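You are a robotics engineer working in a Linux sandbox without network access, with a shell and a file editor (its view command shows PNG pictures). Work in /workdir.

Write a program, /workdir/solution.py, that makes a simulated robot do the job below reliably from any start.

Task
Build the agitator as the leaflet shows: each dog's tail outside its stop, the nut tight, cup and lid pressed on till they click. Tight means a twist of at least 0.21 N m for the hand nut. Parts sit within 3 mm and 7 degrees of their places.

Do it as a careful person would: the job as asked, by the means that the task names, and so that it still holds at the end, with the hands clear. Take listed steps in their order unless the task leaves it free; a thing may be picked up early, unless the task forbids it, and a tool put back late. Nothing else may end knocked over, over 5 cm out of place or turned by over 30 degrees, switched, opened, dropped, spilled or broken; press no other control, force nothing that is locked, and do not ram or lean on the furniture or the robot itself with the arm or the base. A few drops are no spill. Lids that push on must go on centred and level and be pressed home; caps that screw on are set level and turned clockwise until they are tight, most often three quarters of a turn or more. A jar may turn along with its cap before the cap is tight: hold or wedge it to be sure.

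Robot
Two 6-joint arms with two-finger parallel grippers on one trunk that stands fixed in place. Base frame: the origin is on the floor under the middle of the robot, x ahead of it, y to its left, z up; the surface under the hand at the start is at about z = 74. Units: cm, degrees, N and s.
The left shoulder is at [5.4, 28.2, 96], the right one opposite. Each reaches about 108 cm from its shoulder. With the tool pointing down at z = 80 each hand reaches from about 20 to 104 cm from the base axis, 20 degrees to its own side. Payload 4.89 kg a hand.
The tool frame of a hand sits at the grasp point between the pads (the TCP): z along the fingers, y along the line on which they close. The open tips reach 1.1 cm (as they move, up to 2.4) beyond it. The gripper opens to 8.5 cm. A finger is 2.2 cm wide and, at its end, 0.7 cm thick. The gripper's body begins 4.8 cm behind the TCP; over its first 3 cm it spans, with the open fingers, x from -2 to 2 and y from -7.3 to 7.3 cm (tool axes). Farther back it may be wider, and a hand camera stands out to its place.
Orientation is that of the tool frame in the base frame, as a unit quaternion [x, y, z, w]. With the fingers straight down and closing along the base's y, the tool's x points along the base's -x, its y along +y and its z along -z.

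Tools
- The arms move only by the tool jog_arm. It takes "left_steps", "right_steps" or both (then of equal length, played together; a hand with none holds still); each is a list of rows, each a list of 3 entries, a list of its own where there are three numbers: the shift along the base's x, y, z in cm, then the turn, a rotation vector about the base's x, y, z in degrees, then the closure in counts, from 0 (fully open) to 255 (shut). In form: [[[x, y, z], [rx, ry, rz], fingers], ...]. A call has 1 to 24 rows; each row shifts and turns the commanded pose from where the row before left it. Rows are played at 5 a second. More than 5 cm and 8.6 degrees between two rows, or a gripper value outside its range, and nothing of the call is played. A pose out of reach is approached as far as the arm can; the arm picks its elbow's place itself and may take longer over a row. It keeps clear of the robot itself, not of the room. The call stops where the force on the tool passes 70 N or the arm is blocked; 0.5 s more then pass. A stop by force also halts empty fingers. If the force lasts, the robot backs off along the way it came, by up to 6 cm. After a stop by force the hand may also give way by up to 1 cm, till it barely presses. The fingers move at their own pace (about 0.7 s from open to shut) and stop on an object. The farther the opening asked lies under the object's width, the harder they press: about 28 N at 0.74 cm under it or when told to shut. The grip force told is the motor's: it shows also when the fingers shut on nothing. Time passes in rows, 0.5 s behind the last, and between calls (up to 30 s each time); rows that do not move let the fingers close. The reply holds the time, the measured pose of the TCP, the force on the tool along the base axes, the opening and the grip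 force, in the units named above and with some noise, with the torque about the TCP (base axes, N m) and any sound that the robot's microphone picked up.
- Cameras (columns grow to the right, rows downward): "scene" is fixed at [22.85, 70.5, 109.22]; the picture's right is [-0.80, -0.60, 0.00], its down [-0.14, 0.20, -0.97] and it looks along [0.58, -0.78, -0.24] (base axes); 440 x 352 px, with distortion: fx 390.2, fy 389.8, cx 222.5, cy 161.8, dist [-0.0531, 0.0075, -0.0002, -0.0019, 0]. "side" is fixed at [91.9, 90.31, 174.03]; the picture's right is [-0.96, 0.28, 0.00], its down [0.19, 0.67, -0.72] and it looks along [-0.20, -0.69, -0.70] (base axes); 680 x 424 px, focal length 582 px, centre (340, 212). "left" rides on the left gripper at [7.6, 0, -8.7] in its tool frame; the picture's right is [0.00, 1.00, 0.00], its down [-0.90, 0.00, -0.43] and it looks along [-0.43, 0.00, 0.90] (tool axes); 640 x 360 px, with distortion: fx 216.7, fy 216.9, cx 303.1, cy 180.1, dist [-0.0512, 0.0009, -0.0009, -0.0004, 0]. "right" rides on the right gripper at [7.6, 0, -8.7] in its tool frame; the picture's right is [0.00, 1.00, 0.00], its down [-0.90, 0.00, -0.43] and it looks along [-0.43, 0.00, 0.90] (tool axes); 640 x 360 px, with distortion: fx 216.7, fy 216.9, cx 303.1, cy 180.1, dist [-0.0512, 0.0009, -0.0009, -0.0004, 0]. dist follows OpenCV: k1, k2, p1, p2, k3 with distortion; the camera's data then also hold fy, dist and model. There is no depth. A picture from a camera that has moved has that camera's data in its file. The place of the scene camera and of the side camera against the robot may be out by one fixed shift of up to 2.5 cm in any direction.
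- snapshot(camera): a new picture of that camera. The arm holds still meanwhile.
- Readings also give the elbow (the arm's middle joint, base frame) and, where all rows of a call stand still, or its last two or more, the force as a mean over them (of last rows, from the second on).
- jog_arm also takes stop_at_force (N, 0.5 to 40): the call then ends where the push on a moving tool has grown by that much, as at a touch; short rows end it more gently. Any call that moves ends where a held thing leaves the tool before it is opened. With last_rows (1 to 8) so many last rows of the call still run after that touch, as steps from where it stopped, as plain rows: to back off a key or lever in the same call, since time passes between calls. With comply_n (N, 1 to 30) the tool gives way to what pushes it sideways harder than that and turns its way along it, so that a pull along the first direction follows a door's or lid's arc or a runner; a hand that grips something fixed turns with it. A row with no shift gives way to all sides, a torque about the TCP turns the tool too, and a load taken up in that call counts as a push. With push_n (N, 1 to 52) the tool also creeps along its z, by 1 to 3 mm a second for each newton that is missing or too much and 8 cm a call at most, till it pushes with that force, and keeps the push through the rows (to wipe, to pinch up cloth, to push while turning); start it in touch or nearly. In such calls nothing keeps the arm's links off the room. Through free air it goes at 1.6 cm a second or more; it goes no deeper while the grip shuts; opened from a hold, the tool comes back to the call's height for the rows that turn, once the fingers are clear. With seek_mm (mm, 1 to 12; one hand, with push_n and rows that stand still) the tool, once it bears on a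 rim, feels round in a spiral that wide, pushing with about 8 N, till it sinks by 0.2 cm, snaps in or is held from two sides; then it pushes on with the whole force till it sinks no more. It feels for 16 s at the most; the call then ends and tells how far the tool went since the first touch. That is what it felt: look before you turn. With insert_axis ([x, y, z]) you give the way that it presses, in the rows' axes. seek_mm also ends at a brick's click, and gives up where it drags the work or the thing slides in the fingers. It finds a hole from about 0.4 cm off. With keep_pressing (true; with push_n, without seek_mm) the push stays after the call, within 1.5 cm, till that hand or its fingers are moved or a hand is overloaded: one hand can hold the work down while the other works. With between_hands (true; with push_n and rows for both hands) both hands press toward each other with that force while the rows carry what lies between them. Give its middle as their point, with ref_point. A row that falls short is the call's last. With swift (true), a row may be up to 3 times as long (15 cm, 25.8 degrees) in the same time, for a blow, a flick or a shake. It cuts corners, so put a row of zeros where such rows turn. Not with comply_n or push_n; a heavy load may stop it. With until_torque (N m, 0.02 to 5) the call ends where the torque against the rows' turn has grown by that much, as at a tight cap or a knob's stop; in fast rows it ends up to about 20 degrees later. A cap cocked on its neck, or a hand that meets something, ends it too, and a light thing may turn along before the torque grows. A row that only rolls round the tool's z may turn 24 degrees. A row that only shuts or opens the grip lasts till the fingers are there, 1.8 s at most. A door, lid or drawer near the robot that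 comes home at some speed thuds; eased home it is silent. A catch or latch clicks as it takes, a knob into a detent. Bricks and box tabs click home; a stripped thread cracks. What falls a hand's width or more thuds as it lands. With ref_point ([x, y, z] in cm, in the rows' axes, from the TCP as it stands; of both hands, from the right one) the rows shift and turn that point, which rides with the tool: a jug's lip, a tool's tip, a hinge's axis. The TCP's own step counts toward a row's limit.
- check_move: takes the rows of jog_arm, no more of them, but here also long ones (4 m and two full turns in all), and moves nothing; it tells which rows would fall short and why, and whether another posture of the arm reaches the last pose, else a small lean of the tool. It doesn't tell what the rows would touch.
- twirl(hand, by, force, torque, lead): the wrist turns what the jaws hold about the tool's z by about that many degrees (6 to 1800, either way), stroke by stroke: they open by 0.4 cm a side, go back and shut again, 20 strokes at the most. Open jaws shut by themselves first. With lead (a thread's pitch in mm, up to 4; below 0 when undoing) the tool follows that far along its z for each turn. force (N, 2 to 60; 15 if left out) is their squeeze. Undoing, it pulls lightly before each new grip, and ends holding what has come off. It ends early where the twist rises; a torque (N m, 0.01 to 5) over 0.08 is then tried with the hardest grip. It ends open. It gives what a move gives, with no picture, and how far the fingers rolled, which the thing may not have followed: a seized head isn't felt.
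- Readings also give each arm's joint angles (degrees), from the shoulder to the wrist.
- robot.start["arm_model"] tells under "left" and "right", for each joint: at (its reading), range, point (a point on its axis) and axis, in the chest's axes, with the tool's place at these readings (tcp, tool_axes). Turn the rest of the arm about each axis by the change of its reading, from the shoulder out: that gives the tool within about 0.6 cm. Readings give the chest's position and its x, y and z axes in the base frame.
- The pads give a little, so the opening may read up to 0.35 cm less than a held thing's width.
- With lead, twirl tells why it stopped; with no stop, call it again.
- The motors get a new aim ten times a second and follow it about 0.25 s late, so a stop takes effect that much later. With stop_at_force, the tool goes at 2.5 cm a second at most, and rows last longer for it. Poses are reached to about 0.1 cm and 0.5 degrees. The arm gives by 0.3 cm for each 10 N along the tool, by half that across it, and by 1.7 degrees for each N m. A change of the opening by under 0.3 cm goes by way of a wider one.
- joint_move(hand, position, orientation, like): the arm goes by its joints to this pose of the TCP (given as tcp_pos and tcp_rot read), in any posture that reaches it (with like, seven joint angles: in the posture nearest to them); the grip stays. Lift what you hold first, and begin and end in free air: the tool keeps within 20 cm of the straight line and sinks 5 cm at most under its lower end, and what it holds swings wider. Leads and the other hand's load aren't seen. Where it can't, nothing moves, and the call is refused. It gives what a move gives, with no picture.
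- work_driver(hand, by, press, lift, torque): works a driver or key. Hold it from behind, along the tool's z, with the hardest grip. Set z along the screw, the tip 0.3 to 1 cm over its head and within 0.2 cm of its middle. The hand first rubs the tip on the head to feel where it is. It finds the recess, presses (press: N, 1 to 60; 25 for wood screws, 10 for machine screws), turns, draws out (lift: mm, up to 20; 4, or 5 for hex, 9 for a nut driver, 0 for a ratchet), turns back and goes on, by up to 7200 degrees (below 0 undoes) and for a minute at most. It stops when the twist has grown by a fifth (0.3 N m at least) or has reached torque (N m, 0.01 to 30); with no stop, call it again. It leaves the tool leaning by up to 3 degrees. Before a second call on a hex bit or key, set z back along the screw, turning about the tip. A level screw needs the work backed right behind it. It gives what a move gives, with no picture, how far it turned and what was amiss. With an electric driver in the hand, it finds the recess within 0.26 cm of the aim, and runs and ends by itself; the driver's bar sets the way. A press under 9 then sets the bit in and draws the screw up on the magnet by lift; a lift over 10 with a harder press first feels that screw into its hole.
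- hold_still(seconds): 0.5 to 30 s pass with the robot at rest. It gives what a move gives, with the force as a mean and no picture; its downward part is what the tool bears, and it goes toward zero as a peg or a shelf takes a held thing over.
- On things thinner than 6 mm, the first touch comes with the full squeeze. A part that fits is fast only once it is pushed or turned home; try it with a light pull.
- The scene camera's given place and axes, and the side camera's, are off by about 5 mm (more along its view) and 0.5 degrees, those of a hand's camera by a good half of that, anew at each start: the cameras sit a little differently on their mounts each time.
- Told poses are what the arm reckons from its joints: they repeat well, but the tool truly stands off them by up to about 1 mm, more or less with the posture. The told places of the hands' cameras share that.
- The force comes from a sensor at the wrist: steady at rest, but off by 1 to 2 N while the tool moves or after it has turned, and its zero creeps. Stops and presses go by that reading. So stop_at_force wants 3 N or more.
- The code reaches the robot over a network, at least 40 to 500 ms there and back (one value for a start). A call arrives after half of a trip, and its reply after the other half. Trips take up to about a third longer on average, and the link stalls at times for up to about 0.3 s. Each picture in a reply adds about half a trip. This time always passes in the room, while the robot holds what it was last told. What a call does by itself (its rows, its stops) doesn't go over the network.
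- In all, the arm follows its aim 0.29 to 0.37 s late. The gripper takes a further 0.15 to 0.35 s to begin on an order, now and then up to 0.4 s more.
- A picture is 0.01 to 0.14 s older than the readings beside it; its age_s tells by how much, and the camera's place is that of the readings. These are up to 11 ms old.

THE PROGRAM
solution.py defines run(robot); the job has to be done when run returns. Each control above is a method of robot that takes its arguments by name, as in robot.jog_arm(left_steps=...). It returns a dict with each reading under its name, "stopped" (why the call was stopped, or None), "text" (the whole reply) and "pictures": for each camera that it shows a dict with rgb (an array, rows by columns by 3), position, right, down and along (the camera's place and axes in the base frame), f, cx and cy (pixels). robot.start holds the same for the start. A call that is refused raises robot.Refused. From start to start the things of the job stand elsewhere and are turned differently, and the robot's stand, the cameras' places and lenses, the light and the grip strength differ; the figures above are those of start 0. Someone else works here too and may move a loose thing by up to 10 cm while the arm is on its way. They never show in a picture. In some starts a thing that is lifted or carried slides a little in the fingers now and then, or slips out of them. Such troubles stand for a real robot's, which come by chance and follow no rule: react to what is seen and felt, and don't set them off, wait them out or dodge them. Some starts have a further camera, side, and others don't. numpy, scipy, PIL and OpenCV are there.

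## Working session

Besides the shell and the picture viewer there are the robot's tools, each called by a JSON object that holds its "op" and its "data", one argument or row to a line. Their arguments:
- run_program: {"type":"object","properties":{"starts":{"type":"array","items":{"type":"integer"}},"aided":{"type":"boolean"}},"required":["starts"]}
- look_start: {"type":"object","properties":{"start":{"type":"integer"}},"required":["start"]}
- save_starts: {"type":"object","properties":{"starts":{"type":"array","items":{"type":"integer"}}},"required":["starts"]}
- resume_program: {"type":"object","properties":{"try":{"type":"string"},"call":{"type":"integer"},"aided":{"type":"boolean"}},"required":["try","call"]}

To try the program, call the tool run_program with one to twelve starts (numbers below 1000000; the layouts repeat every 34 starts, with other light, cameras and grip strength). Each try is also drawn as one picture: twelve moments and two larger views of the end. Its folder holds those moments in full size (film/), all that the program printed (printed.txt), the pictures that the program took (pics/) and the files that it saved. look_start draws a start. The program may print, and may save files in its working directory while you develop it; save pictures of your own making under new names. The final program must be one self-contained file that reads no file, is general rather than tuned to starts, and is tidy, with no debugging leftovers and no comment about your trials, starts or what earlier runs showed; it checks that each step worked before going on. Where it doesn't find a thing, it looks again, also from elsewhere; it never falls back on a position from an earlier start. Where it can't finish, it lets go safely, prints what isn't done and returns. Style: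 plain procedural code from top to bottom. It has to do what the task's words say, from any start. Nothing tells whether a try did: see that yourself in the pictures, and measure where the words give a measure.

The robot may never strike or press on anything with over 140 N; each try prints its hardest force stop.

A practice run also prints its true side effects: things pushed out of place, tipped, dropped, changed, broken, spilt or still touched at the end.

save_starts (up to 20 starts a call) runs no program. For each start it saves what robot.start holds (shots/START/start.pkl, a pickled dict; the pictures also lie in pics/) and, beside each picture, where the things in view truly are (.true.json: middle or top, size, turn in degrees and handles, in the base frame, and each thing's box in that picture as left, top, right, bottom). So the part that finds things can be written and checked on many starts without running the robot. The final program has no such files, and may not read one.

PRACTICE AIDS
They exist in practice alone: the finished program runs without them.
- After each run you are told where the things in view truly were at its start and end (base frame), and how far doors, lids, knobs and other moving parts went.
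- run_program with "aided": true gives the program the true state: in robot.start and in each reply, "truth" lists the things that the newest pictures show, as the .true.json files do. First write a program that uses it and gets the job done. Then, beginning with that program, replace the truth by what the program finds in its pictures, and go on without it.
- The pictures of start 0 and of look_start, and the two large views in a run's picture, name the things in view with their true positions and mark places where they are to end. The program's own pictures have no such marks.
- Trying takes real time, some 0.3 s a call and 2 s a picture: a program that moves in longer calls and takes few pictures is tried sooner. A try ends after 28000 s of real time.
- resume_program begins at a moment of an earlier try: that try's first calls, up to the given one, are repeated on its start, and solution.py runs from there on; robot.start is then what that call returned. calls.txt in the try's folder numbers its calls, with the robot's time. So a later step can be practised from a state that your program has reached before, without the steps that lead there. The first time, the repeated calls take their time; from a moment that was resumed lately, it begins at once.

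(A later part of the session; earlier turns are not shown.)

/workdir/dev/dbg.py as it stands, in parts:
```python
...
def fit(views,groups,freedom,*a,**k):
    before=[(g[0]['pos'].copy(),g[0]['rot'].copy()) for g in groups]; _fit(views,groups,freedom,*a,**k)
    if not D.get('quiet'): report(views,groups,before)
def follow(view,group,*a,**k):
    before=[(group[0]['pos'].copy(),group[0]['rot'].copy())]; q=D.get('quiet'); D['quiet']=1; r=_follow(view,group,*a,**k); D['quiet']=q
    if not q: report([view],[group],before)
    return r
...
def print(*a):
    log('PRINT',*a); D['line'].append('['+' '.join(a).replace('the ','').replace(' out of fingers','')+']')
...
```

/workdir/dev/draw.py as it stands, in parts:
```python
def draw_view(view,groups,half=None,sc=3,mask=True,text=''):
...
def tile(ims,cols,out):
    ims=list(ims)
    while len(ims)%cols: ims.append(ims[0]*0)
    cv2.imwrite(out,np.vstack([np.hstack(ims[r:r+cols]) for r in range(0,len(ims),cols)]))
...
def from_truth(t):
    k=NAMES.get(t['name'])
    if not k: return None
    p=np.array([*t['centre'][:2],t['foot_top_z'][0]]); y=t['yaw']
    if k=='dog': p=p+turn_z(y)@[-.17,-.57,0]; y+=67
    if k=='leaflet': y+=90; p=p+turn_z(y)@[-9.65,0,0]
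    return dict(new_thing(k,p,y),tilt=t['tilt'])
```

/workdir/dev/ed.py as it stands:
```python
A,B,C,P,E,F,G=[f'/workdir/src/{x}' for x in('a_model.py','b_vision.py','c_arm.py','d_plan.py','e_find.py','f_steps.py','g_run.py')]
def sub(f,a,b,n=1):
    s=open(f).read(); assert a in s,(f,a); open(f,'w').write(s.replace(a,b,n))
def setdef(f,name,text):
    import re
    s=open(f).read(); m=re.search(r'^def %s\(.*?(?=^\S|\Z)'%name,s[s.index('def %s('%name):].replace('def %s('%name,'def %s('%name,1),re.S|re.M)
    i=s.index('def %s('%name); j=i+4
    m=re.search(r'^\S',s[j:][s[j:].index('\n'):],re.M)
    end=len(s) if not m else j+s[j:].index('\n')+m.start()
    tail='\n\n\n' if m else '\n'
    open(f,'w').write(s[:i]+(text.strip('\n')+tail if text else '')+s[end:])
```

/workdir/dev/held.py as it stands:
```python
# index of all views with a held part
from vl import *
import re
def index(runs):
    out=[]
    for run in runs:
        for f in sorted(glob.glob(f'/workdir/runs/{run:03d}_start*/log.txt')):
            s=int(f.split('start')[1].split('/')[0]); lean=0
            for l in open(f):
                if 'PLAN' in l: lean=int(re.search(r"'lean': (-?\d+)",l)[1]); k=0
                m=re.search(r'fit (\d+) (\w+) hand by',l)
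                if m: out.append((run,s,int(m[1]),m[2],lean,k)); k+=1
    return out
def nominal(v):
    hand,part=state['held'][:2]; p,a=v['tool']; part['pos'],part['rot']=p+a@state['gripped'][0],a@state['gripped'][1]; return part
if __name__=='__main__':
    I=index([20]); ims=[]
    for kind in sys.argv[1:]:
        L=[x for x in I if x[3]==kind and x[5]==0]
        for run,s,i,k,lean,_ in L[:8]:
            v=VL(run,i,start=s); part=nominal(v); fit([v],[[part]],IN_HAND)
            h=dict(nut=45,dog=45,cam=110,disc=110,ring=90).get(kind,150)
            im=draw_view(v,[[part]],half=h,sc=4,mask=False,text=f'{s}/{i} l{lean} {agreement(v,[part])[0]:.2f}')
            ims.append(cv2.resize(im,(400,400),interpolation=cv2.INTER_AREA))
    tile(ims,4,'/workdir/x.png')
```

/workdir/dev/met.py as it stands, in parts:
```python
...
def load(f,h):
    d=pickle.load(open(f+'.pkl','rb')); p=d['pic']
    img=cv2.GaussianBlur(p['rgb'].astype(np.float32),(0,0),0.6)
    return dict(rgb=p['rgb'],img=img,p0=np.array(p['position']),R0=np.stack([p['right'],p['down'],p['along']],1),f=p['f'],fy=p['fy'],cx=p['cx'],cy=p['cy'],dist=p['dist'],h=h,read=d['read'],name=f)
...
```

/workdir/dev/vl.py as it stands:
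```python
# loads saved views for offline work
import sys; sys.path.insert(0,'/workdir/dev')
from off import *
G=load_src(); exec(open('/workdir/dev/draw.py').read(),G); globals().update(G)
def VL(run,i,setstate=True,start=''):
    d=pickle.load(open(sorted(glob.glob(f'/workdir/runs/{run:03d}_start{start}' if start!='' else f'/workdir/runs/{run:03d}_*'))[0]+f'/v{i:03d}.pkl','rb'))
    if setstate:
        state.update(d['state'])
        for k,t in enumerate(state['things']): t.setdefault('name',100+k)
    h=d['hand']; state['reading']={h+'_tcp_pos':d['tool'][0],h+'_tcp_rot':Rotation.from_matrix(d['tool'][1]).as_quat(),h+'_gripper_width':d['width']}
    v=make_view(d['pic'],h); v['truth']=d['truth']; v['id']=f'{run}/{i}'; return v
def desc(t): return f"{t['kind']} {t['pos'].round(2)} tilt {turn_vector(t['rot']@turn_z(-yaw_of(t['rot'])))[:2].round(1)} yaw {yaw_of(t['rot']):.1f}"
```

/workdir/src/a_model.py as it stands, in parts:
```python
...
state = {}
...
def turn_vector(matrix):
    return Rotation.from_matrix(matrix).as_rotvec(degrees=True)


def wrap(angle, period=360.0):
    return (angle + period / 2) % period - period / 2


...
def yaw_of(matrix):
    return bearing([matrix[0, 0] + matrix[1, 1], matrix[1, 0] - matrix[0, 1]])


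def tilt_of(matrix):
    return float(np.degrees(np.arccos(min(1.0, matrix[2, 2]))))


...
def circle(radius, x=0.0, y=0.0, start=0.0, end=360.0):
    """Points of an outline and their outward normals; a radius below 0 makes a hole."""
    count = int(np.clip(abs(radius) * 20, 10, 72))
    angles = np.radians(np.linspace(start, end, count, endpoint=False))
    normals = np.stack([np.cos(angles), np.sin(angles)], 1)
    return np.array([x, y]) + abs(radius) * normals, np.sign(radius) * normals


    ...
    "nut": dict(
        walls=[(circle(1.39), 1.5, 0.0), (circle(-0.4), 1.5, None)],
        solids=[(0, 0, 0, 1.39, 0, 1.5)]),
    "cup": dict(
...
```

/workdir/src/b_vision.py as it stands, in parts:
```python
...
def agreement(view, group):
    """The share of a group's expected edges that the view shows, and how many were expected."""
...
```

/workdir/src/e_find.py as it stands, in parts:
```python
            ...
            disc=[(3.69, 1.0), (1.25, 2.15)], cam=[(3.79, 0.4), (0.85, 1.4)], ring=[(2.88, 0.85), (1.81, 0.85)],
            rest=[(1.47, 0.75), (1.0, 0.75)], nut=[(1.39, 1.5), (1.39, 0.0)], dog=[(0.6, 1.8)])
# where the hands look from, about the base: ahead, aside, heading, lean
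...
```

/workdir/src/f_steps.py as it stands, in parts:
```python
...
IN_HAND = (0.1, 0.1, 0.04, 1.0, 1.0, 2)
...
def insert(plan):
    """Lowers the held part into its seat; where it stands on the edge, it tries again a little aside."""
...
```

```bash
cd /workdir && python - <<'E'
import sys; sys.path.insert(0,'dev')
from ed import *
sub(A,"walls=[(circle(1.39), 1.5, 0.0), (circle(-0.4), 1.5, None)],\n        solids=[(0, 0, 0, 1.39, 0, 1.5)]),","walls=[(circle(1.39), 1.5, 0.4), (circle(-0.41), 1.55, None)],\n        solids=[(0, 0, 0, 1.39, 0.4, 1.5)]),")
sub(E,"nut=[(1.39, 1.5), (1.39, 0.0)]","nut=[(1.39, 1.5), (1.39, 0.4)]")
E
cat > dev/t18.py <<'E'
from held import *
I=index([19,20]); part_i=int(sys.argv[1]); out=[]
for run,s,i,k,lean,n in I[part_i::2]:
    try: v=VL(run,i,start=s)
    except Exception as e: continue
    if not state.get('held'): continue
    part=nominal(v); p0=part['pos'].copy(); r0=part['rot'].copy(); axes=v['tool'][1]
    T=[x for x in (from_truth(t) for t in v['truth'] or []) if x and x['kind']==k]
    T=min(T,key=lambda x:np.linalg.norm(x['pos']-p0)) if T else None
    t=dict(part); fit([v],[[t]],IN_HAND); a0,c0=agreement(v,[t])
    t0=time.time()
    sl=np.random.default_rng(0).normal(size=(6000,6))*(0.15,0.03,0.15,1.0,4.0,3.0); sl[2000:]*=3; 
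    g=[dict(part)]; a1=follow(v,g,np.hstack([sl[:,:3]@axes.T,sl[:,3:]@axes.T]),(.2,.1,.2,3,3,5),3,-1); g=g[0]
    dp=(g['pos']+g['rot']@g['grip']-p0-r0@g['grip'])@axes; dr=turn_vector(g['rot']@r0.T)@axes
    te=None if T is None else ((T['pos']-p0).round(1).tolist(),round(wrap(yaw_of(T['rot'])-yaw_of(r0))) if k=='dog' else 0,T['tilt'],round(tilt_of(r0)))
    out.append((k,run,s,i,n,lean,a0,a1,dp,dr,te,v['width'],part['width']))
pickle.dump(out,open(f'/tmp/slides{part_i}.pkl','wb'))
E
cd dev; python t18.py 0 & python t18.py 1; wait; cat > t18b.py <<'E'
import pickle,numpy as np
O=sorted(pickle.load(open('/tmp/slides0.pkl','rb'))+pickle.load(open('/tmp/slides1.pkl','rb')),key=lambda o:o[:4])
for kind in ('ring','auger','cam','dog','disc','nut','cup','lid'):
    L=[o for o in O if o[0]==kind]; a=np.array([o[6] for o in L]); print(kind,len(L),'a0 pct',np.percentile(a,[0,5,10,25,50]).round(2))
    for k,run,s,i,n,lean,a0,a1,dp,dr,te,w,w0 in L:
        big=te and (np.linalg.norm(te[0])>.4 or abs(te[1])>5 or abs(te[2]-te[3])>3)
        if (a1>a0+.08 or a0<.36 or big) and n<3: print('   ',run,s,i,'n',n,'l',lean,'%.2f %.2f'%(a0,a1),dp.round(1).tolist(),dr.round().astype(int).tolist(),te,w,'TRUE' if big else '')
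E
python t18b.py
```

```text
ring 63 a0 pct [0.37 0.41 0.5  0.62 0.69]
auger 61 a0 pct [0.19 0.22 0.24 0.33 0.45]
    19 1 25 n 0 l 25 0.33 0.81 [0.5, 0.0, -0.2] [-3, 0, -11] ([0.5, -0.0, -0.0], 0, 1, 0) 0.47 TRUE
    19 1 26 n 1 l 25 0.25 0.82 [-0.1, -0.0, 0.0] [0, 0, -5] ([0.5, -0.4, 0.2], 0, 0, 2) 0.47 TRUE
    19 1 27 n 2 l 25 0.26 0.78 [-0.1, -0.0, 0.1] [1, 0, -4] ([0.4, -0.4, 0.2], 0, 0, 2) 0.47 TRUE
    19 8 26 n 1 l 30 0.51 0.83 [0.1, 0.2, 0.0] [-2, 0, -1] ([0.2, 0.2, -0.3], 0, 1, 1) 0.44 TRUE
    19 8 27 n 2 l 30 0.50 0.80 [-0.5, 0.0, 0.4] [4, 0, 9] ([0.2, 0.3, -0.3], 0, 1, 1) 0.44 TRUE
    19 14 25 n 0 l 20 0.45 0.85 [0.5, 0.0, -0.2] [-2, 0, -11] ([0.4, -0.1, -0.0], 0, 1, 0) 0.48 TRUE
    19 14 26 n 1 l 20 0.50 0.72 [0.2, -0.0, 0.1] [0, -1, -6] ([0.3, -0.3, 0.0], 0, 0, 1) 0.48 TRUE
    19 14 27 n 2 l 20 0.49 0.80 [-0.2, 0.0, 0.1] [1, -1, -1] ([0.4, -0.3, 0.0], 0, 0, 1) 0.48 TRUE
    19 18 25 n 0 l 25 0.36 0.77 [-0.1, -0.0, 0.1] [1, 0, -2] ([0.4, -0.1, -0.1], 0, 1, 0) 0.49 TRUE
    19 18 26 n 1 l 25 0.24 0.77 [-0.2, -0.0, 0.2] [1, 0, -2] ([0.4, -0.2, -0.0], 0, 1, 1) 0.49 TRUE
    19 18 27 n 2 l 25 0.54 0.76 [-0.3, -0.0, 0.2] [2, 0, 0] ([0.3, -0.4, -0.1], 0, 1, 2) 0.49 TRUE
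    19 19 26 n 1 l 30 0.60 0.77 [-0.0, 0.1, 0.2] [3, 0, -2] ([0.1, -0.6, 0.1], 0, 1, 2) 0.44 TRUE
    19 19 27 n 2 l 30 0.43 0.78 [0.5, 0.2, -0.1] [-1, 0, -8] ([-0.0, -0.7, 0.2], 0, 0, 3) 0.44 TRUE
    19 32 25 n 0 l -20 0.31 0.76 [0.3, 0.0, 0.2] [0, -1, 2] ([-0.1, -0.4, -0.1], 0, 1, 0) 0.48 TRUE
    19 32 40 n 0 l -20 0.35 0.77 [0.3, 0.0, 0.1] [0, -1, 1] ([-0.0, -0.3, -0.0], 0, 1, 0) 0.48 
    19 32 41 n 1 l -20 0.31 0.77 [-0.2, 0.0, -0.0] [-2, 0, 8] ([-0.0, -0.2, -0.1], 0, 2, 2) 0.48 
    19 32 42 n 2 l -20 0.33 0.77 [0.5, -0.0, 0.3] [2, -1, -2] ([0.0, -0.2, -0.0], 0, 1, 1) 0.48 
    20 1 40 n 0 l 25 0.25 0.79 [-0.1, -0.0, 0.1] [2, 0, -3] ([0.4, -0.2, -0.1], 0, 2, 0) 0.45 TRUE
    20 1 41 n 1 l 25 0.22 0.80 [-0.0, 0.0, 0.1] [1, 0, -5] ([0.3, -0.5, 0.2], 0, 0, 3) 0.45 TRUE
    20 1 42 n 2 l 25 0.24 0.79 [-0.5, -0.1, 0.3] [4, 0, 2] ([0.4, -0.6, 0.2], 0, 0, 3) 0.45 TRUE
    20 2 25 n 0 l 20 0.39 0.83 [-1.1, -0.0, 0.5] [5, -1, 11] ([0.3, -0.1, -0.1], 0, 1, 0) 0.49 
    20 2 26 n 1 l 20 0.39 0.83 [-1.2, 0.0, 0.5] [6, 0, 12] ([0.3, -0.2, -0.0], 0, 0, 1) 0.49 
    20 2 27 n 2 l 20 0.40 0.86 [-0.6, 0.1, 0.3] [2, -1, 4] ([0.4, -0.3, -0.1], 0, 1, 2) 0.49 TRUE
    20 3 25 n 0 l 20 0.42 0.87 [0.5, 0.2, -0.1] [-3, 0, -12] ([0.4, 0.0, 0.0], 0, 1, 0) 0.48 
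    20 3 26 n 1 l 20 0.46 0.85 [-0.6, 0.1, 0.3] [2, 0, 3] ([0.4, -0.1, -0.1], 0, 0, 1) 0.48 TRUE
    20 3 27 n 2 l 20 0.48 0.85 [-1.1, -0.0, 0.5] [5, 0, 11] ([0.4, -0.2, -0.1], 0, 1, 2) 0.48 TRUE
    20 6 25 n 0 l 30 0.34 0.78 [-0.4, -0.2, 0.3] [4, 0, 2] ([0.2, -0.2, 0.0], 0, 3, 0) 0.45 
    20 6 26 n 1 l 30 0.30 0.77 [-0.4, -0.2, 0.3] [4, 0, 1] ([0.0, -0.4, 0.2], 0, 0, 2) 0.45 TRUE
    20 6 27 n 2 l 30 0.34 0.79 [0.6, -0.1, -0.2] [-3, 0, -11] ([0.1, -0.5, 0.1], 0, 0, 3) 0.45 TRUE
    20 10 25 n 0 l 30 0.45 0.80 [-0.1, 0.1, 0.1] [0, 0, -3] ([0.1, -0.1, -0.1], 0, 2, 0) 0.45 
    20 10 26 n 1 l 30 0.49 0.81 [-0.5, 0.1, 0.4] [4, 0, 3] ([0.1, -0.2, 0.0], 0, 1, 2) 0.45 
    20 10 27 n 2 l 30 0.50 0.82 [-0.1, 0.1, 0.2] [1, 0, -3] ([0.1, -0.2, 0.0], 0, 1, 2) 0.45 
    20 11 39 n 0 l 20 0.24 0.84 [0.1, 0.1, 0.0] [-1, 0, -8] ([0.3, -0.1, -0.1], 0, 1, 0) 0.48 
    20 11 40 n 1 l 20 0.41 0.84 [-1.2, -0.0, 0.5] [5, -1, 11] ([0.4, -0.3, -0.1], 0, 0, 1) 0.48 TRUE
    20 11 41 n 2 l 20 0.43 0.86 [-1.2, -0.0, 0.5] [5, 0, 11] ([0.3, -0.3, -0.1], 0, 1, 1) 0.48 TRUE
    20 12 25 n 0 l 20 0.83 0.84 [-0.1, 0.1, 0.1] [1, 0, -2] ([0.4, 0.1, -0.1], 0, 1, 0) 0.48 TRUE
    20 12 26 n 1 l 20 0.23 0.83 [0.1, 0.1, -0.0] [0, 0, -5] ([0.3, -0.2, 0.0], 0, 0, 1) 0.48 
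    20 12 27 n 2 l 20 0.79 0.81 [0.2, 0.1, 0.1] [0, 0, -5] ([0.4, -0.3, 0.0], 0, 0, 2) 0.48 TRUE
    20 14 40 n 0 l 20 0.82 0.82 [-0.1, 0.1, 0.0] [1, -1, -2] ([0.4, -0.1, -0.0], 0, 1, 0) 0.48 TRUE
    20 14 41 n 1 l 20 0.81 0.82 [-0.1, 0.0, 0.1] [1, -1, -3] ([0.4, -0.2, 0.0], 0, 0, 1) 0.48 TRUE
    20 14 42 n 2 l 20 0.52 0.83 [0.0, 0.0, 0.0] [0, -1, -4] ([0.4, -0.4, 0.0], 0, 0, 2) 0.48 TRUE
    20 18 25 n 0 l 25 0.21 0.77 [0.5, -0.0, -0.2] [-3, 0, -12] ([0.4, -0.1, -0.1], 0, 2, 0) 0.49 TRUE
    20 18 26 n 1 l 25 0.22 0.78 [-0.5, -0.1, 0.3] [3, 0, 1] ([0.2, -0.4, 0.1], 0, 0, 2) 0.49 TRUE
    20 18 27 n 2 l 25 0.19 0.78 [0.2, 0.0, -0.0] [-1, 0, -9] ([0.3, -0.4, 0.0], 0, 1, 2) 0.49 TRUE
    20 32 26 n 0 l -20 0.33 0.76 [0.2, 0.0, 0.2] [0, -2, 4] ([0.0, -0.4, -0.1], 0, 2, 0) 0.48 TRUE
    20 32 27 n 1 l -20 0.29 0.77 [0.2, 0.0, 0.2] [0, -2, 4] ([-0.2, -0.5, 0.0], 0, 1, 1) 0.48 TRUE
    20 32 28 n 2 l -20 0.33 0.78 [0.7, -0.1, 0.3] [2, -1, -2] ([0.1, -0.4, -0.1], 0, 2, 3) 0.48 TRUE
cam 59 a0 pct [0.3  0.33 0.38 0.41 0.49]
    19 18 32 n 0 l 20 0.35 0.33 [0.0, -0.0, -0.1] [-1, -1, 0] ([-0.0, -0.1, 0.0], 0, 0, 0) 2.08 
    20 5 34 n 2 l 5 0.32 0.37 [0.5, 0.2, -0.1] [2, -6, 10] ([-0.0, 0.0, 0.0], 0, 1, 1) 2.08 
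    20 12 33 n 1 l 10 0.41 0.52 [-0.1, -0.0, 0.4] [0, 4, 0] ([0.2, -0.1, -0.6], 0, 5, 0) 2.07 TRUE
    20 12 34 n 2 l 10 0.33 0.45 [-0.0, -0.0, 0.4] [0, 5, -1] ([0.1, 0.0, -0.3], 0, 0, 4) 2.07 TRUE
    20 18 33 n 1 l 20 0.30 0.41 [0.1, -0.1, 0.4] [0, 4, 0] ([-0.2, -0.0, -0.6], 0, 4, 0) 2.08 TRUE
    20 18 34 n 2 l 20 0.33 0.46 [0.1, -0.0, 0.3] [0, 5, -1] ([-0.2, -0.1, -0.3], 0, 0, 4) 2.08 TRUE
dog 326 a0 pct [0.2  0.35 0.39 0.49 0.65]
    19 1 76 n 0 l 25 0.75 0.85 [0.1, 0.0, -0.2] [-1, 4, 0] ([-0.2, -0.0, 0.1], -1, 0, 0) 1.15 
    19 1 86 n 0 l 20 0.67 0.76 [-0.1, -0.1, 0.2] [1, -4, 0] ([-0.1, -0.1, 0.2], -2, 0, 0) 2.4 
    19 1 87 n 1 l 20 0.42 0.67 [-0.6, -0.1, 0.9] [2, 1, 2] ([-0.0, -0.1, 0.2], -1, 0, 0) 2.4 
    19 1 95 n 1 l 20 0.46 0.69 [-0.3, 0.1, 0.3] [-3, 3, -12] ([-0.1, -0.0, -0.3], 22, 12, 1) 2.27 TRUE
    19 1 96 n 2 l 20 0.40 0.70 [0.1, 0.1, -0.3] [0, 2, -11] ([-0.1, -0.2, -0.2], 21, 4, 10) 2.27 TRUE
    19 5 39 n 0 l 5 0.69 0.79 [-0.5, 0.1, 0.7] [3, 4, 1] ([0.1, 0.0, 0.1], 0, 0, 0) 2.35 
    19 5 40 n 1 l 5 0.58 0.68 [-0.7, 0.1, 1.0] [0, 4, -1] ([-0.0, 0.0, 0.1], 1, 0, 0) 2.35 
    19 5 41 n 2 l 5 0.49 0.64 [-0.7, 0.1, 1.0] [0, 5, -2] ([-0.0, -0.0, 0.1], 1, 0, 0) 2.35 
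    19 5 47 n 1 l 5 0.58 0.69 [-0.7, -0.1, 0.9] [-1, 3, 0] ([0.0, -0.2, -0.0], -2, 1, 0) 2.4 
    19 5 65 n 0 l 5 0.56 0.64 [-0.1, 0.0, 0.2] [-1, 3, 2] ([-0.2, 0.0, 0.1], -1, 0, 0) 2.35 
    19 5 66 n 1 l 5 0.58 0.70 [-0.7, -0.1, 0.9] [-2, 3, 0] ([0.0, -0.1, 0.0], -1, 1, 1) 2.35 
    19 5 86 n 0 l 5 0.55 0.72 [-0.7, -0.0, 0.9] [0, 6, 0] ([-0.1, -0.0, 0.1], -1, 0, 0) 2.4 
    19 5 87 n 1 l 5 0.56 0.64 [-0.5, -0.1, 0.6] [-2, 2, -2] ([-0.0, -0.1, 0.1], -2, 0, 0) 2.4 
    19 5 88 n 2 l 5 0.37 0.46 [0.3, 0.0, -0.5] [0, 9, 2] ([-0.0, -0.1, 0.2], -2, 0, 0) 2.4 
    19 5 107 n 0 l 5 0.49 0.70 [-0.7, 0.0, 1.0] [-1, 6, -2] ([-0.1, 0.1, 0.1], -1, 0, 0) 2.35 
    19 5 108 n 1 l 5 0.56 0.68 [-0.7, -0.0, 0.9] [-1, 3, -1] ([-0.0, -0.1, 0.1], 0, 0, 0) 2.35 
    19 5 128 n 0 l 5 0.52 0.70 [-0.7, -0.0, 0.9] [-1, 6, 1] ([-0.0, -0.1, 0.1], -1, 0, 0) 2.35 
    19 5 129 n 1 l 5 0.54 0.68 [-0.7, -0.1, 0.9] [-1, 3, -1] ([-0.0, -0.1, 0.0], -1, 1, 0) 2.35 
    19 5 130 n 2 l 5 0.43 0.54 [-0.2, 0.0, 0.2] [0, 5, -1] ([0.0, -0.1, 0.1], -1, 0, 0) 2.35 
    19 5 149 n 0 l 5 0.59 0.70 [-0.7, -0.0, 1.0] [-1, 5, 0] ([-0.1, 0.0, 0.0], -2, 0, 0) 2.4 
    19 5 150 n 1 l 5 0.58 0.69 [-0.7, -0.1, 1.0] [-1, 2, -1] ([-0.1, -0.1, 0.1], -1, 0, 0) 2.4 
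    19 5 170 n 0 l 5 0.53 0.73 [-0.7, -0.0, 1.0] [-1, 6, 0] ([-0.1, 0.0, 0.1], -2, 0, 0) 2.35 
    19 5 192 n 1 l 5 0.57 0.68 [-0.7, -0.0, 0.9] [-1, 3, -3] ([-0.1, -0.1, 0.1], -1, 0, 1) 2.35 
    19 5 212 n 0 l 5 0.54 0.73 [-0.5, 0.0, 0.6] [2, 5, 2] ([-0.2, -0.0, 0.1], -1, 0, 0) 2.35 
    19 5 213 n 1 l 5 0.57 0.68 [-0.6, -0.0, 0.7] [0, 1, -2] ([-0.0, -0.1, 0.1], -1, 0, 0) 2.35 
    19 5 214 n 2 l 5 0.42 0.50 [0.1, 0.1, -0.3] [-4, 11, -3] ([-0.0, -0.1, 0.1], -1, 0, 0) 2.35 
    19 8 40 n 1 l 15 0.58 0.74 [-0.5, 0.2, 0.7] [1, 4, 0] ([0.0, -0.0, 0.1], 0, 0, 0) 2.37 
    19 8 54 n 1 l 20 0.51 0.60 [-0.1, 0.1, 0.2] [0, 2, -2] ([-0.1, -0.1, 0.1], 2, 0, 0) 1.17 
    19 8 55 n 2 l 20 0.60 0.68 [-0.0, 0.1, 0.1] [1, 3, -1] ([-0.1, -0.1, 0.1], 2, 0, 1) 1.17 
    19 14 61 n 1 l 20 0.71 0.82 [-0.2, 0.0, 0.3] [0, -2, 0] ([-0.1, 0.0, -0.0], -1, 1, 1) 2.37 
    19 18 39 n 0 l 30 0.77 0.88 [0.1, 0.2, -0.1] [1, -4, 0] ([-0.2, 0.1, 0.1], 1, 1, 0) 2.35 
    19 18 40 n 1 l 30 0.24 0.63 [-0.3, 0.2, 0.1] [3, 0, 0] ([-0.0, 0.1, 0.0], 14, 4, 1) 2.32 TRUE
    19 18 41 n 2 l 30 0.37 0.71 [-0.2, 0.2, 0.1] [-1, 1, -5] ([-0.0, -0.0, 0.0], 15, 4, 1) 2.32 TRUE
    19 18 91 n 1 l 30 0.53 0.73 [-0.4, 0.1, 0.9] [3, 27, 5] ([-0.1, 0.1, -0.1], 16, 0, 0) 1.11 TRUE
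    19 18 92 n 2 l 30 0.65 0.80 [-0.2, 0.1, 0.3] [3, -1, 7] ([-0.1, 0.1, -0.0], 16, 0, 0) 1.11 TRUE
    19 18 109 n 0 l 0 0.66 0.75 [0.5, 0.2, 0.0] [3, -28, -1] ([0.4, 1.1, -0.0], 136, 180, 0) 1.11 TRUE
    19 18 112 n 0 l 15 0.62 0.71 [-0.0, -0.0, 0.1] [-1, -2, -1] ([-1.0, -0.7, 0.0], 135, 179, 0) 2.35 TRUE
    19 18 113 n 1 l 15 0.42 0.54 [-0.4, 0.0, 0.6] [-2, -3, 0] ([-0.9, -0.7, 0.0], 134, 179, 0) 2.35 TRUE
    19 18 114 n 2 l 15 0.59 0.73 [-0.4, 0.0, 0.6] [4, 4, 2] ([-0.8, -0.8, 0.1], 135, 179, 1) 2.35 TRUE
    19 18 133 n 0 l 15 0.59 0.67 [-0.3, 0.0, 0.4] [-5, 1, -3] ([-0.9, -0.6, 0.0], 135, 180, 0) 2.35 TRUE
    19 18 134 n 1 l 15 0.46 0.58 [-0.7, 0.1, 1.1] [-1, 3, -2] ([-0.9, -0.7, 0.0], 135, 180, 0) 2.35 TRUE
    19 18 135 n 2 l 15 0.37 0.54 [0.1, -0.0, 0.5] [1, 37, -3] ([-0.8, -0.8, 0.1], 135, 180, 0) 2.35 TRUE
    19 18 154 n 0 l 15 0.51 0.62 [-0.0, -0.0, 0.0] [-1, -5, 1] ([-1.0, -0.6, 0.1], 133, 180, 0) 2.35 TRUE
    19 18 155 n 1 l 15 0.49 0.61 [-0.6, 0.1, 0.9] [0, 2, 3] ([-0.9, -0.7, 0.1], 133, 179, 0) 2.35 TRUE
    19 18 156 n 2 l 15 0.47 0.51 [-0.6, 0.0, 0.9] [0, 1, 4] ([-0.9, -0.8, 0.1], 133, 179, 1) 2.35 TRUE
    19 18 175 n 0 l 15 0.58 0.68 [-0.1, 0.0, 0.2] [-1, -3, -1] ([-1.0, -0.6, 0.1], 137, 180, 0) 2.4 TRUE
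    19 19 46 n 0 l 30 0.75 0.86 [-0.2, 0.1, 0.2] [-2, -1, -2] ([0.0, 0.1, 0.1], 1, 0, 0) 2.36 
    19 19 47 n 1 l 30 0.62 0.88 [-0.4, 0.0, 0.5] [-3, -1, -2] ([0.1, 0.1, 0.0], 1, 1, 1) 2.36 
    19 19 58 n 1 l 20 0.39 0.72 [-0.4, -0.0, 0.7] [-6, -4, -4] ([-0.1, -0.2, 0.2], 0, 0, 1) 2.36 
    19 19 59 n 2 l 20 0.70 0.78 [-0.2, 0.1, 0.3] [0, -1, -1] ([-0.1, -0.1, 0.3], -1, 0, 0) 2.36 
    19 24 46 n 0 l 20 0.69 0.78 [-0.1, 0.1, 0.2] [-1, 3, -3] ([-0.1, 0.1, 0.0], 2, 0, 0) 2.35 
    19 24 54 n 1 l -20 0.77 0.88 [0.3, 0.2, -0.4] [-1, -16, 1] ([0.0, 0.0, 0.0], 0, 0, 0) 2.35 
    19 24 55 n 2 l -20 0.73 0.84 [0.6, 0.1, -0.7] [0, -2, 1] ([0.0, 0.0, 0.1], 0, 0, 0) 2.35 
    19 24 60 n 0 l 20 0.78 0.87 [-0.2, -0.0, 0.3] [-1, -1, 0] ([0.0, 0.0, -0.0], -1, 0, 0) 2.35 
    19 24 61 n 1 l 20 0.48 0.69 [-0.5, 0.0, 0.8] [-1, 2, -1] ([-0.1, 0.1, -0.1], -1, 0, 0) 2.35 
    20 1 55 n 1 l 20 0.65 0.74 [-0.5, 0.1, 0.7] [-1, 4, -2] ([-0.1, 0.2, -0.0], 1, 1, 0) 2.35 
    20 1 99 n 1 l 20 0.48 0.67 [-0.3, -0.2, 0.4] [0, 0, 0] ([-0.2, -0.0, 0.2], 0, 1, 1) 2.35 
    20 1 100 n 2 l 20 0.66 0.79 [-0.2, -0.2, 0.4] [-1, 3, 0] ([-0.1, -0.0, 0.0], 0, 3, 3) 2.35 
    20 2 39 n 0 l 5 0.62 0.76 [-0.7, -0.0, 0.9] [-1, 5, 0] ([-0.0, 0.1, 0.0], 0, 0, 0) 2.34 
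    20 2 40 n 1 l 5 0.48 0.69 [-0.7, 0.0, 1.0] [-2, 2, -1] ([-0.1, 0.0, -0.0], 0, 1, 1) 2.34 
    20 2 41 n 2 l 5 0.52 0.61 [-0.7, 0.0, 0.9] [-1, 4, 0] ([0.0, 0.0, -0.1], 0, 1, 0) 2.34 
    20 2 47 n 1 l 5 0.59 0.75 [-0.4, 0.2, 0.6] [3, 3, 2] ([-0.1, 0.1, 0.1], 0, 1, 0) 2.34 
    20 2 54 n 1 l 10 0.36 0.52 [-0.1, 0.0, 0.1] [-2, -4, -1] ([-0.1, 0.1, -0.0], -1, 0, 0) 2.34 
    20 2 55 n 2 l 10 0.41 0.51 [0.1, -0.0, 0.2] [-3, -8, -2] ([-0.1, 0.1, -0.1], -1, 2, 1) 2.34 
    20 2 61 n 1 l 15 0.42 0.71 [-0.5, 0.1, 0.8] [1, 4, 4] ([0.0, 0.1, -0.0], 1, 0, 0) 2.34 
    20 3 61 n 1 l -20 0.82 0.91 [0.4, -0.0, -0.7] [1, -1, 1] ([-0.0, -0.0, 0.0], 0, 1, 0) 2.35 
    20 3 68 n 1 l 20 0.46 0.69 [-0.4, -0.1, 0.5] [0, -3, 0] ([-0.2, 0.0, 0.1], -1, 1, 0) 2.4 
    20 3 79 n 1 l 10 0.39 0.50 [-0.1, -0.1, 0.1] [1, 1, 4] ([-0.1, 0.1, 0.0], 0, 0, 1) 1.15 
    20 3 80 n 2 l 10 0.50 0.60 [-0.2, 0.0, 0.1] [0, 2, 2] ([-0.1, 0.2, -0.0], 1, 2, 2) 1.15 
    20 5 39 n 0 l 5 0.68 0.78 [-0.3, 0.2, 0.4] [1, 4, 0] ([0.0, 0.1, 0.2], -1, 0, 0) 2.35 
    20 5 40 n 1 l 5 0.57 0.76 [-0.4, 0.2, 0.4] [3, 0, 4] ([-0.1, -0.0, 0.2], -1, 1, 0) 2.35 
    20 5 41 n 2 l 5 0.53 0.67 [-0.2, 0.1, 0.2] [0, 2, 1] ([-0.1, 0.1, 0.1], 0, 1, 1) 2.35 
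    20 5 47 n 1 l 5 0.55 0.69 [-0.7, -0.0, 0.9] [-2, 3, 0] ([0.0, -0.1, 0.0], -3, 0, 0) 2.4 
    20 5 54 n 0 l 10 0.64 0.74 [-0.6, 0.0, 0.8] [-1, 7, 1] ([-0.1, -0.1, 0.2], -2, 0, 0) 2.4 
    20 5 64 n 2 l 15 0.75 0.83 [-0.1, 0.2, 0.2] [-1, 2, -1] ([0.0, 0.1, 0.1], 1, 0, 0) 2.35 
    20 6 74 n 1 l 20 0.60 0.76 [-0.2, 0.1, 0.2] [0, -2, -1] ([-0.1, 0.0, 0.1], 0, 0, 0) 2.35 
    20 10 77 n 1 l -10 0.52 0.62 [-0.1, 0.0, -0.0] [1, 2, -5] ([-0.0, -0.1, 0.1], 3, 1, 1) 2.34 
    20 11 81 n 0 l 5 0.68 0.80 [0.1, 0.2, -0.3] [0, -1, 0] ([-0.1, -0.0, 0.0], 1, 1, 0) 2.35 
    20 11 107 n 0 l 5 0.30 0.32 [-0.1, 0.1, -0.6] [4, 15, 10] ([0.8, 0.9, 0.0], -172, 0, 0) 2.35 TRUE
    20 11 108 n 1 l 5 0.33 0.53 [-0.1, 0.0, 0.0] [-4, 0, 17] ([1.2, -0.5, 0.0], -173, 0, 0) 2.35 TRUE
    20 11 109 n 2 l 5 0.29 0.52 [0.2, 0.0, -0.4] [-2, 0, 18] ([1.1, -0.5, 0.0], -173, 1, 0) 2.35 TRUE
    20 11 130 n 1 l 10 0.63 0.72 [-0.4, 0.1, 0.6] [3, 2, 2] ([-0.1, 0.1, -0.0], 0, 0, 0) 2.35 
    20 11 148 n 0 l 10 0.33 0.51 [-1.0, 0.1, -0.0] [-1, 0, 2] ([0.2, 1.0, -0.0], 179, 0, 0) 1.15 TRUE
    20 11 149 n 1 l 10 0.20 0.45 [0.5, -0.0, 0.4] [1, 19, -2] ([0.3, 1.0, -0.1], 180, 1, 1) 1.15 TRUE
    20 11 150 n 2 l 10 0.21 0.50 [-0.9, 0.1, -0.2] [3, -4, 4] ([0.2, 0.9, -0.1], 180, 3, 4) 1.15 TRUE
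    20 12 39 n 0 l 30 0.67 0.76 [0.1, 0.1, -0.1] [1, -5, 1] ([-0.2, 0.2, 0.1], 1, 0, 0) 2.36 
    20 12 40 n 1 l 30 0.53 0.79 [-0.4, 0.1, 0.6] [-2, -3, 1] ([-0.2, 0.2, -0.0], 1, 0, 0) 2.36 
    20 12 51 n 1 l 15 0.58 0.81 [-0.4, -0.1, 0.6] [-1, 0, -1] ([0.0, -0.1, 0.1], -1, 0, 0) 2.36 
    20 12 57 n 0 l -30 0.61 0.74 [0.7, 0.0, -0.8] [2, -3, -1] ([0.0, -0.0, 0.0], 1, 0, 0) 2.36 
    20 12 58 n 1 l -30 0.62 0.77 [0.0, 0.3, 0.0] [7, -3, 3] ([-0.0, 0.1, -0.0], 2, 1, 0) 2.36 
    20 12 59 n 2 l -30 0.60 0.71 [0.3, 0.1, -0.2] [-2, -6, -8] ([-0.0, 0.1, 0.0], 2, 0, 1) 2.36 
    20 12 68 n 1 l 5 0.60 0.79 [-0.5, 0.1, 0.6] [2, 2, 2] ([0.1, 0.0, 0.1], -2, 1, 1) 2.4 
    20 12 69 n 2 l 5 0.66 0.78 [-0.4, 0.1, 0.6] [2, 4, 2] ([0.1, 0.0, 0.1], -2, 1, 1) 2.4 
    20 14 55 n 1 l 5 0.72 0.82 [-0.7, 0.1, 0.9] [0, 4, -2] ([-0.0, 0.0, 0.1], 0, 0, 0) 2.37 
    20 14 69 n 1 l 10 0.33 0.77 [0.1, 0.1, 0.2] [-1, -5, -16] ([-0.1, -0.2, 0.0], 18, 6, 0) 2.3 TRUE
    20 14 70 n 2 l 10 0.31 0.73 [0.3, 0.1, 0.0] [1, -5, -16] ([-0.2, -0.1, -0.1], 17, 4, 2) 2.3 TRUE
    20 14 76 n 1 l 20 0.73 0.86 [-0.2, 0.0, 0.3] [-1, -2, 0] ([-0.1, 0.0, -0.0], -1, 0, 0) 2.37 
    20 18 39 n 0 l 30 0.74 0.83 [0.0, 0.2, -0.1] [1, -4, -1] ([-0.0, 0.0, -0.1], 1, 0, 0) 2.35 
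    20 18 47 n 1 l 30 0.58 0.82 [-0.5, 0.1, 0.7] [2, 1, 2] ([0.1, 0.0, -0.1], 0, 1, 1) 2.35 
    20 18 55 n 1 l 35 0.53 0.74 [-0.5, 0.1, 0.8] [2, -1, -1] ([-0.2, -0.0, 0.1], -1, 0, 0) 1.16 
    20 18 65 n 1 l 20 0.44 0.61 [-0.7, -0.1, 0.9] [-2, 2, -1] ([-0.1, -0.1, 0.1], 1, 0, 0) 2.35 
    20 32 41 n 1 l 5 0.48 0.71 [-0.5, -0.0, 0.2] [-1, 3, -12] ([0.1, 0.1, 0.2], 13, 2, 0) 2.3 TRUE
    20 32 42 n 2 l 5 0.40 0.77 [-0.5, -0.0, 0.2] [-1, 3, -12] ([0.0, 0.0, 0.3], 13, 2, 4) 2.3 TRUE
    20 32 48 n 1 l 5 0.65 0.77 [-0.5, -0.0, 0.6] [-2, 1, 0] ([0.1, -0.0, 0.1], -2, 0, 0) 2.37 
    20 32 54 n 0 l 5 0.70 0.83 [-0.5, 0.0, 0.6] [1, 5, -1] ([0.0, 0.1, 0.2], -1, 0, 0) 2.37 
    20 32 55 n 1 l 5 0.69 0.83 [-0.4, 0.2, 0.5] [3, 0, 3] ([-0.1, 0.1, 0.2], -1, 0, 0) 2.37 
    20 32 56 n 2 l 5 0.58 0.66 [-0.2, 0.1, 0.1] [-1, 2, -1] ([-0.1, 0.1, 0.2], -1, 0, 0) 2.37 
    20 32 61 n 0 l 5 0.55 0.65 [-0.1, -0.0, 0.1] [-2, 4, -1] ([-0.0, 0.2, 0.1], -1, 0, 0) 2.37 
    20 32 62 n 1 l 5 0.55 0.63 [0.4, -0.1, -0.4] [1, -4, 0] ([-0.2, -0.1, 0.1], -1, 1, 1) 2.37 
disc 45 a0 pct [0.39 0.55 0.59 0.64 0.67]
    19 24 68 n 1 l 35 0.68 0.77 [0.0, -0.0, 0.1] [1, -2, 1] ([0.2, -0.1, -0.1], 0, 0, 0) 2.48 
    20 5 72 n 2 l 5 0.53 0.62 [0.1, 0.1, -0.0] [0, -1, -1] ([-0.1, -0.0, -0.1], 0, 1, 1) 2.57 
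    20 6 83 n 2 l 25 0.54 0.74 [-0.2, -0.0, 0.1] [0, 0, -1] ([-0.0, 0.1, 0.1], 0, 0, 0) 2.6 
nut 45 a0 pct [0.35 0.44 0.45 0.51 0.6 ]
    19 8 74 n 0 l 30 0.58 0.67 [0.2, 0.1, -0.3] [4, 2, 6] ([0.1, -0.0, 0.1], 0, 0, 0) 2.81 
    20 3 96 n 2 l 10 0.64 0.66 [0.0, 0.1, -0.0] [0, -1, 5] ([-0.1, 0.1, -0.4], 0, 10, 10) 2.71 TRUE
    20 5 78 n 1 l 30 0.48 0.59 [0.2, -0.0, -0.4] [0, 0, 1] ([-0.1, -0.0, 0.1], 0, 0, 0) 2.73 
    20 5 79 n 2 l 30 0.48 0.56 [-0.0, 0.0, -0.1] [0, -1, 1] ([-0.1, -0.0, 0.1], 0, 0, 0) 2.73 
    20 14 105 n 0 l 15 0.35 0.40 [-0.6, 0.0, 0.6] [-2, 0, 3] ([0.1, -0.0, 0.0], 0, 1, 0) 2.82 
    20 32 78 n 2 l 0 0.47 0.57 [0.1, -0.1, -0.2] [2, -28, 2] ([-0.1, -0.0, -0.2], 0, 10, 10) 2.82 
cup 41 a0 pct [0.19 0.29 0.3  0.41 0.59]
    19 1 118 n 0 l 20 0.32 0.73 [0.5, -0.0, -0.2] [3, 0, 11] ([0.2, 0.1, -0.1], 0, 2, 0) 0.53 
    19 1 119 n 1 l 20 0.34 0.83 [0.1, -0.1, -0.1] [0, 0, 6] ([0.3, 0.2, 0.1], 0, 0, 1) 0.53 
    19 1 120 n 2 l 20 0.33 0.84 [-0.3, -0.1, 0.1] [-1, -1, 1] ([0.3, 0.2, 0.1], 0, 0, 1) 0.53 
    19 8 83 n 0 l 20 0.55 0.70 [-0.0, -0.0, -0.1] [1, 0, 2] ([0.1, -0.2, 0.1], 0, 0, 0) 0.52 
    19 8 84 n 1 l 20 0.57 0.74 [-0.5, 0.1, 0.2] [-2, 0, -4] ([0.2, -0.1, 0.0], 0, 0, 0) 0.52 
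    19 8 85 n 2 l 20 0.69 0.78 [-0.0, -0.0, -0.0] [0, 0, 2] ([0.1, -0.1, 0.1], 0, 0, 0) 0.52 
    19 19 88 n 0 l 30 0.64 0.76 [-0.1, -0.1, -0.0] [-1, 0, 0] ([0.1, 0.0, 0.0], 0, 1, 0) 0.56 
    19 24 83 n 0 l 20 0.54 0.67 [0.6, -0.0, -0.2] [3, 0, 10] ([0.2, 0.1, -0.0], 0, 1, 0) 0.51 
    19 24 84 n 1 l 20 0.57 0.76 [-0.1, -0.0, -0.0] [0, 0, 2] ([0.2, 0.2, 0.0], 0, 0, 1) 0.51 
    19 24 85 n 2 l 20 0.57 0.77 [0.1, -0.0, -0.1] [0, 0, 4] ([0.2, 0.2, 0.0], 0, 0, 1) 0.51 
    20 2 114 n 0 l 0 0.27 0.77 [0.2, -0.0, 1.0] [0, 0, 2] ([-0.0, 0.0, -1.1], 0, 0, 0) 0.49 TRUE
    20 2 115 n 1 l 0 0.33 0.83 [0.2, 0.0, 1.0] [0, 0, 1] ([-0.1, -0.0, -1.2], 0, 1, 1) 0.45 TRUE
    20 2 116 n 2 l 0 0.29 0.83 [0.2, -0.0, 1.0] [0, 0, 2] ([-0.1, 0.1, -1.1], 0, 0, 0) 0.45 TRUE
    20 6 99 n 0 l 20 0.66 0.82 [-0.0, 0.0, -0.0] [0, 0, 2] ([0.1, -0.1, 0.0], 0, 1, 0) 0.53 
    20 12 91 n 0 l 30 0.60 0.73 [-0.3, -0.1, 0.1] [-2, 0, 0] ([0.1, 0.0, -0.1], 0, 2, 0) 0.56 
    20 12 92 n 1 l 30 0.49 0.68 [-0.4, -0.1, 0.2] [-4, 0, -3] ([0.0, 0.2, -0.0], 0, 0, 2) 0.56 
    20 12 93 n 2 l 30 0.51 0.67 [-0.1, -0.0, 0.1] [-1, 0, 1] ([0.1, 0.2, -0.0], 0, 0, 1) 0.56 
    20 14 114 n 0 l 10 0.57 0.79 [-0.1, 0.0, -0.0] [0, 0, 1] ([0.1, 0.1, -0.0], 0, 0, 0) 0.48 
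    20 14 115 n 1 l 10 0.68 0.80 [0.0, -0.0, -0.0] [0, 0, 3] ([0.1, 0.0, 0.0], 0, 0, 0) 0.48 
    20 18 88 n 0 l 30 0.59 0.75 [0.5, -0.0, -0.4] [4, 0, 10] ([0.2, -0.0, -0.1], 0, 1, 0) 0.57 
    20 18 89 n 1 l 30 0.41 0.76 [-0.2, -0.0, 0.0] [-1, 0, 1] ([0.2, 0.1, -0.1], 0, 1, 1) 0.57 
    20 18 90 n 2 l 30 0.50 0.79 [0.1, -0.0, -0.1] [1, 0, 4] ([0.2, 0.2, 0.1], 0, 0, 1) 0.57 
lid 33 a0 pct [0.48 0.53 0.56 0.6  0.62]
    19 24 92 n 2 l 25 0.56 0.67 [-0.2, 0.0, 0.3] [1, 0, 2] ([-0.0, 0.0, -0.1], 0, 1, 1) 2.58 
    20 10 108 n 1 l 10 0.50 0.66 [0.0, 0.1, 0.3] [0, -1, 3] ([0.1, -0.0, -0.3], 0, 0, 0) 2.55 
    20 10 109 n 2 l 10 0.48 0.67 [0.0, 0.1, 0.3] [1, -1, 5] ([0.0, 0.1, -0.4], 0, 2, 2) 2.55 TRUE
```

```bash
cd /workdir/dev && cat > t19.py <<'E'
from held import *
ims=[]
for run,s,i in [(20,2,39),(20,2,40),(20,2,41),(20,5,47),(20,18,65),(20,12,57),(20,12,40),(20,3,79)]:
    v=VL(run,i,start=s); part=nominal(v); fit([v],[[part]],IN_HAND)
    im=draw_view(v,[[part]],half=33,sc=6,mask=False,text=f'{s}/{i} {agreement(v,[part])[0]:.2f}')
    ims.append(im)
    o=v['orange']['image']; w=dict(v,lens=dict(v['lens'],rgb=np.dstack([np.clip(o+10,0,255)]*3)))
    ims.append(draw_view(w,[[part]],half=33,sc=6,mask=False))
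tile(ims,4,'/workdir/x.png')
E
python t19.py
```

```text
(no output)
```

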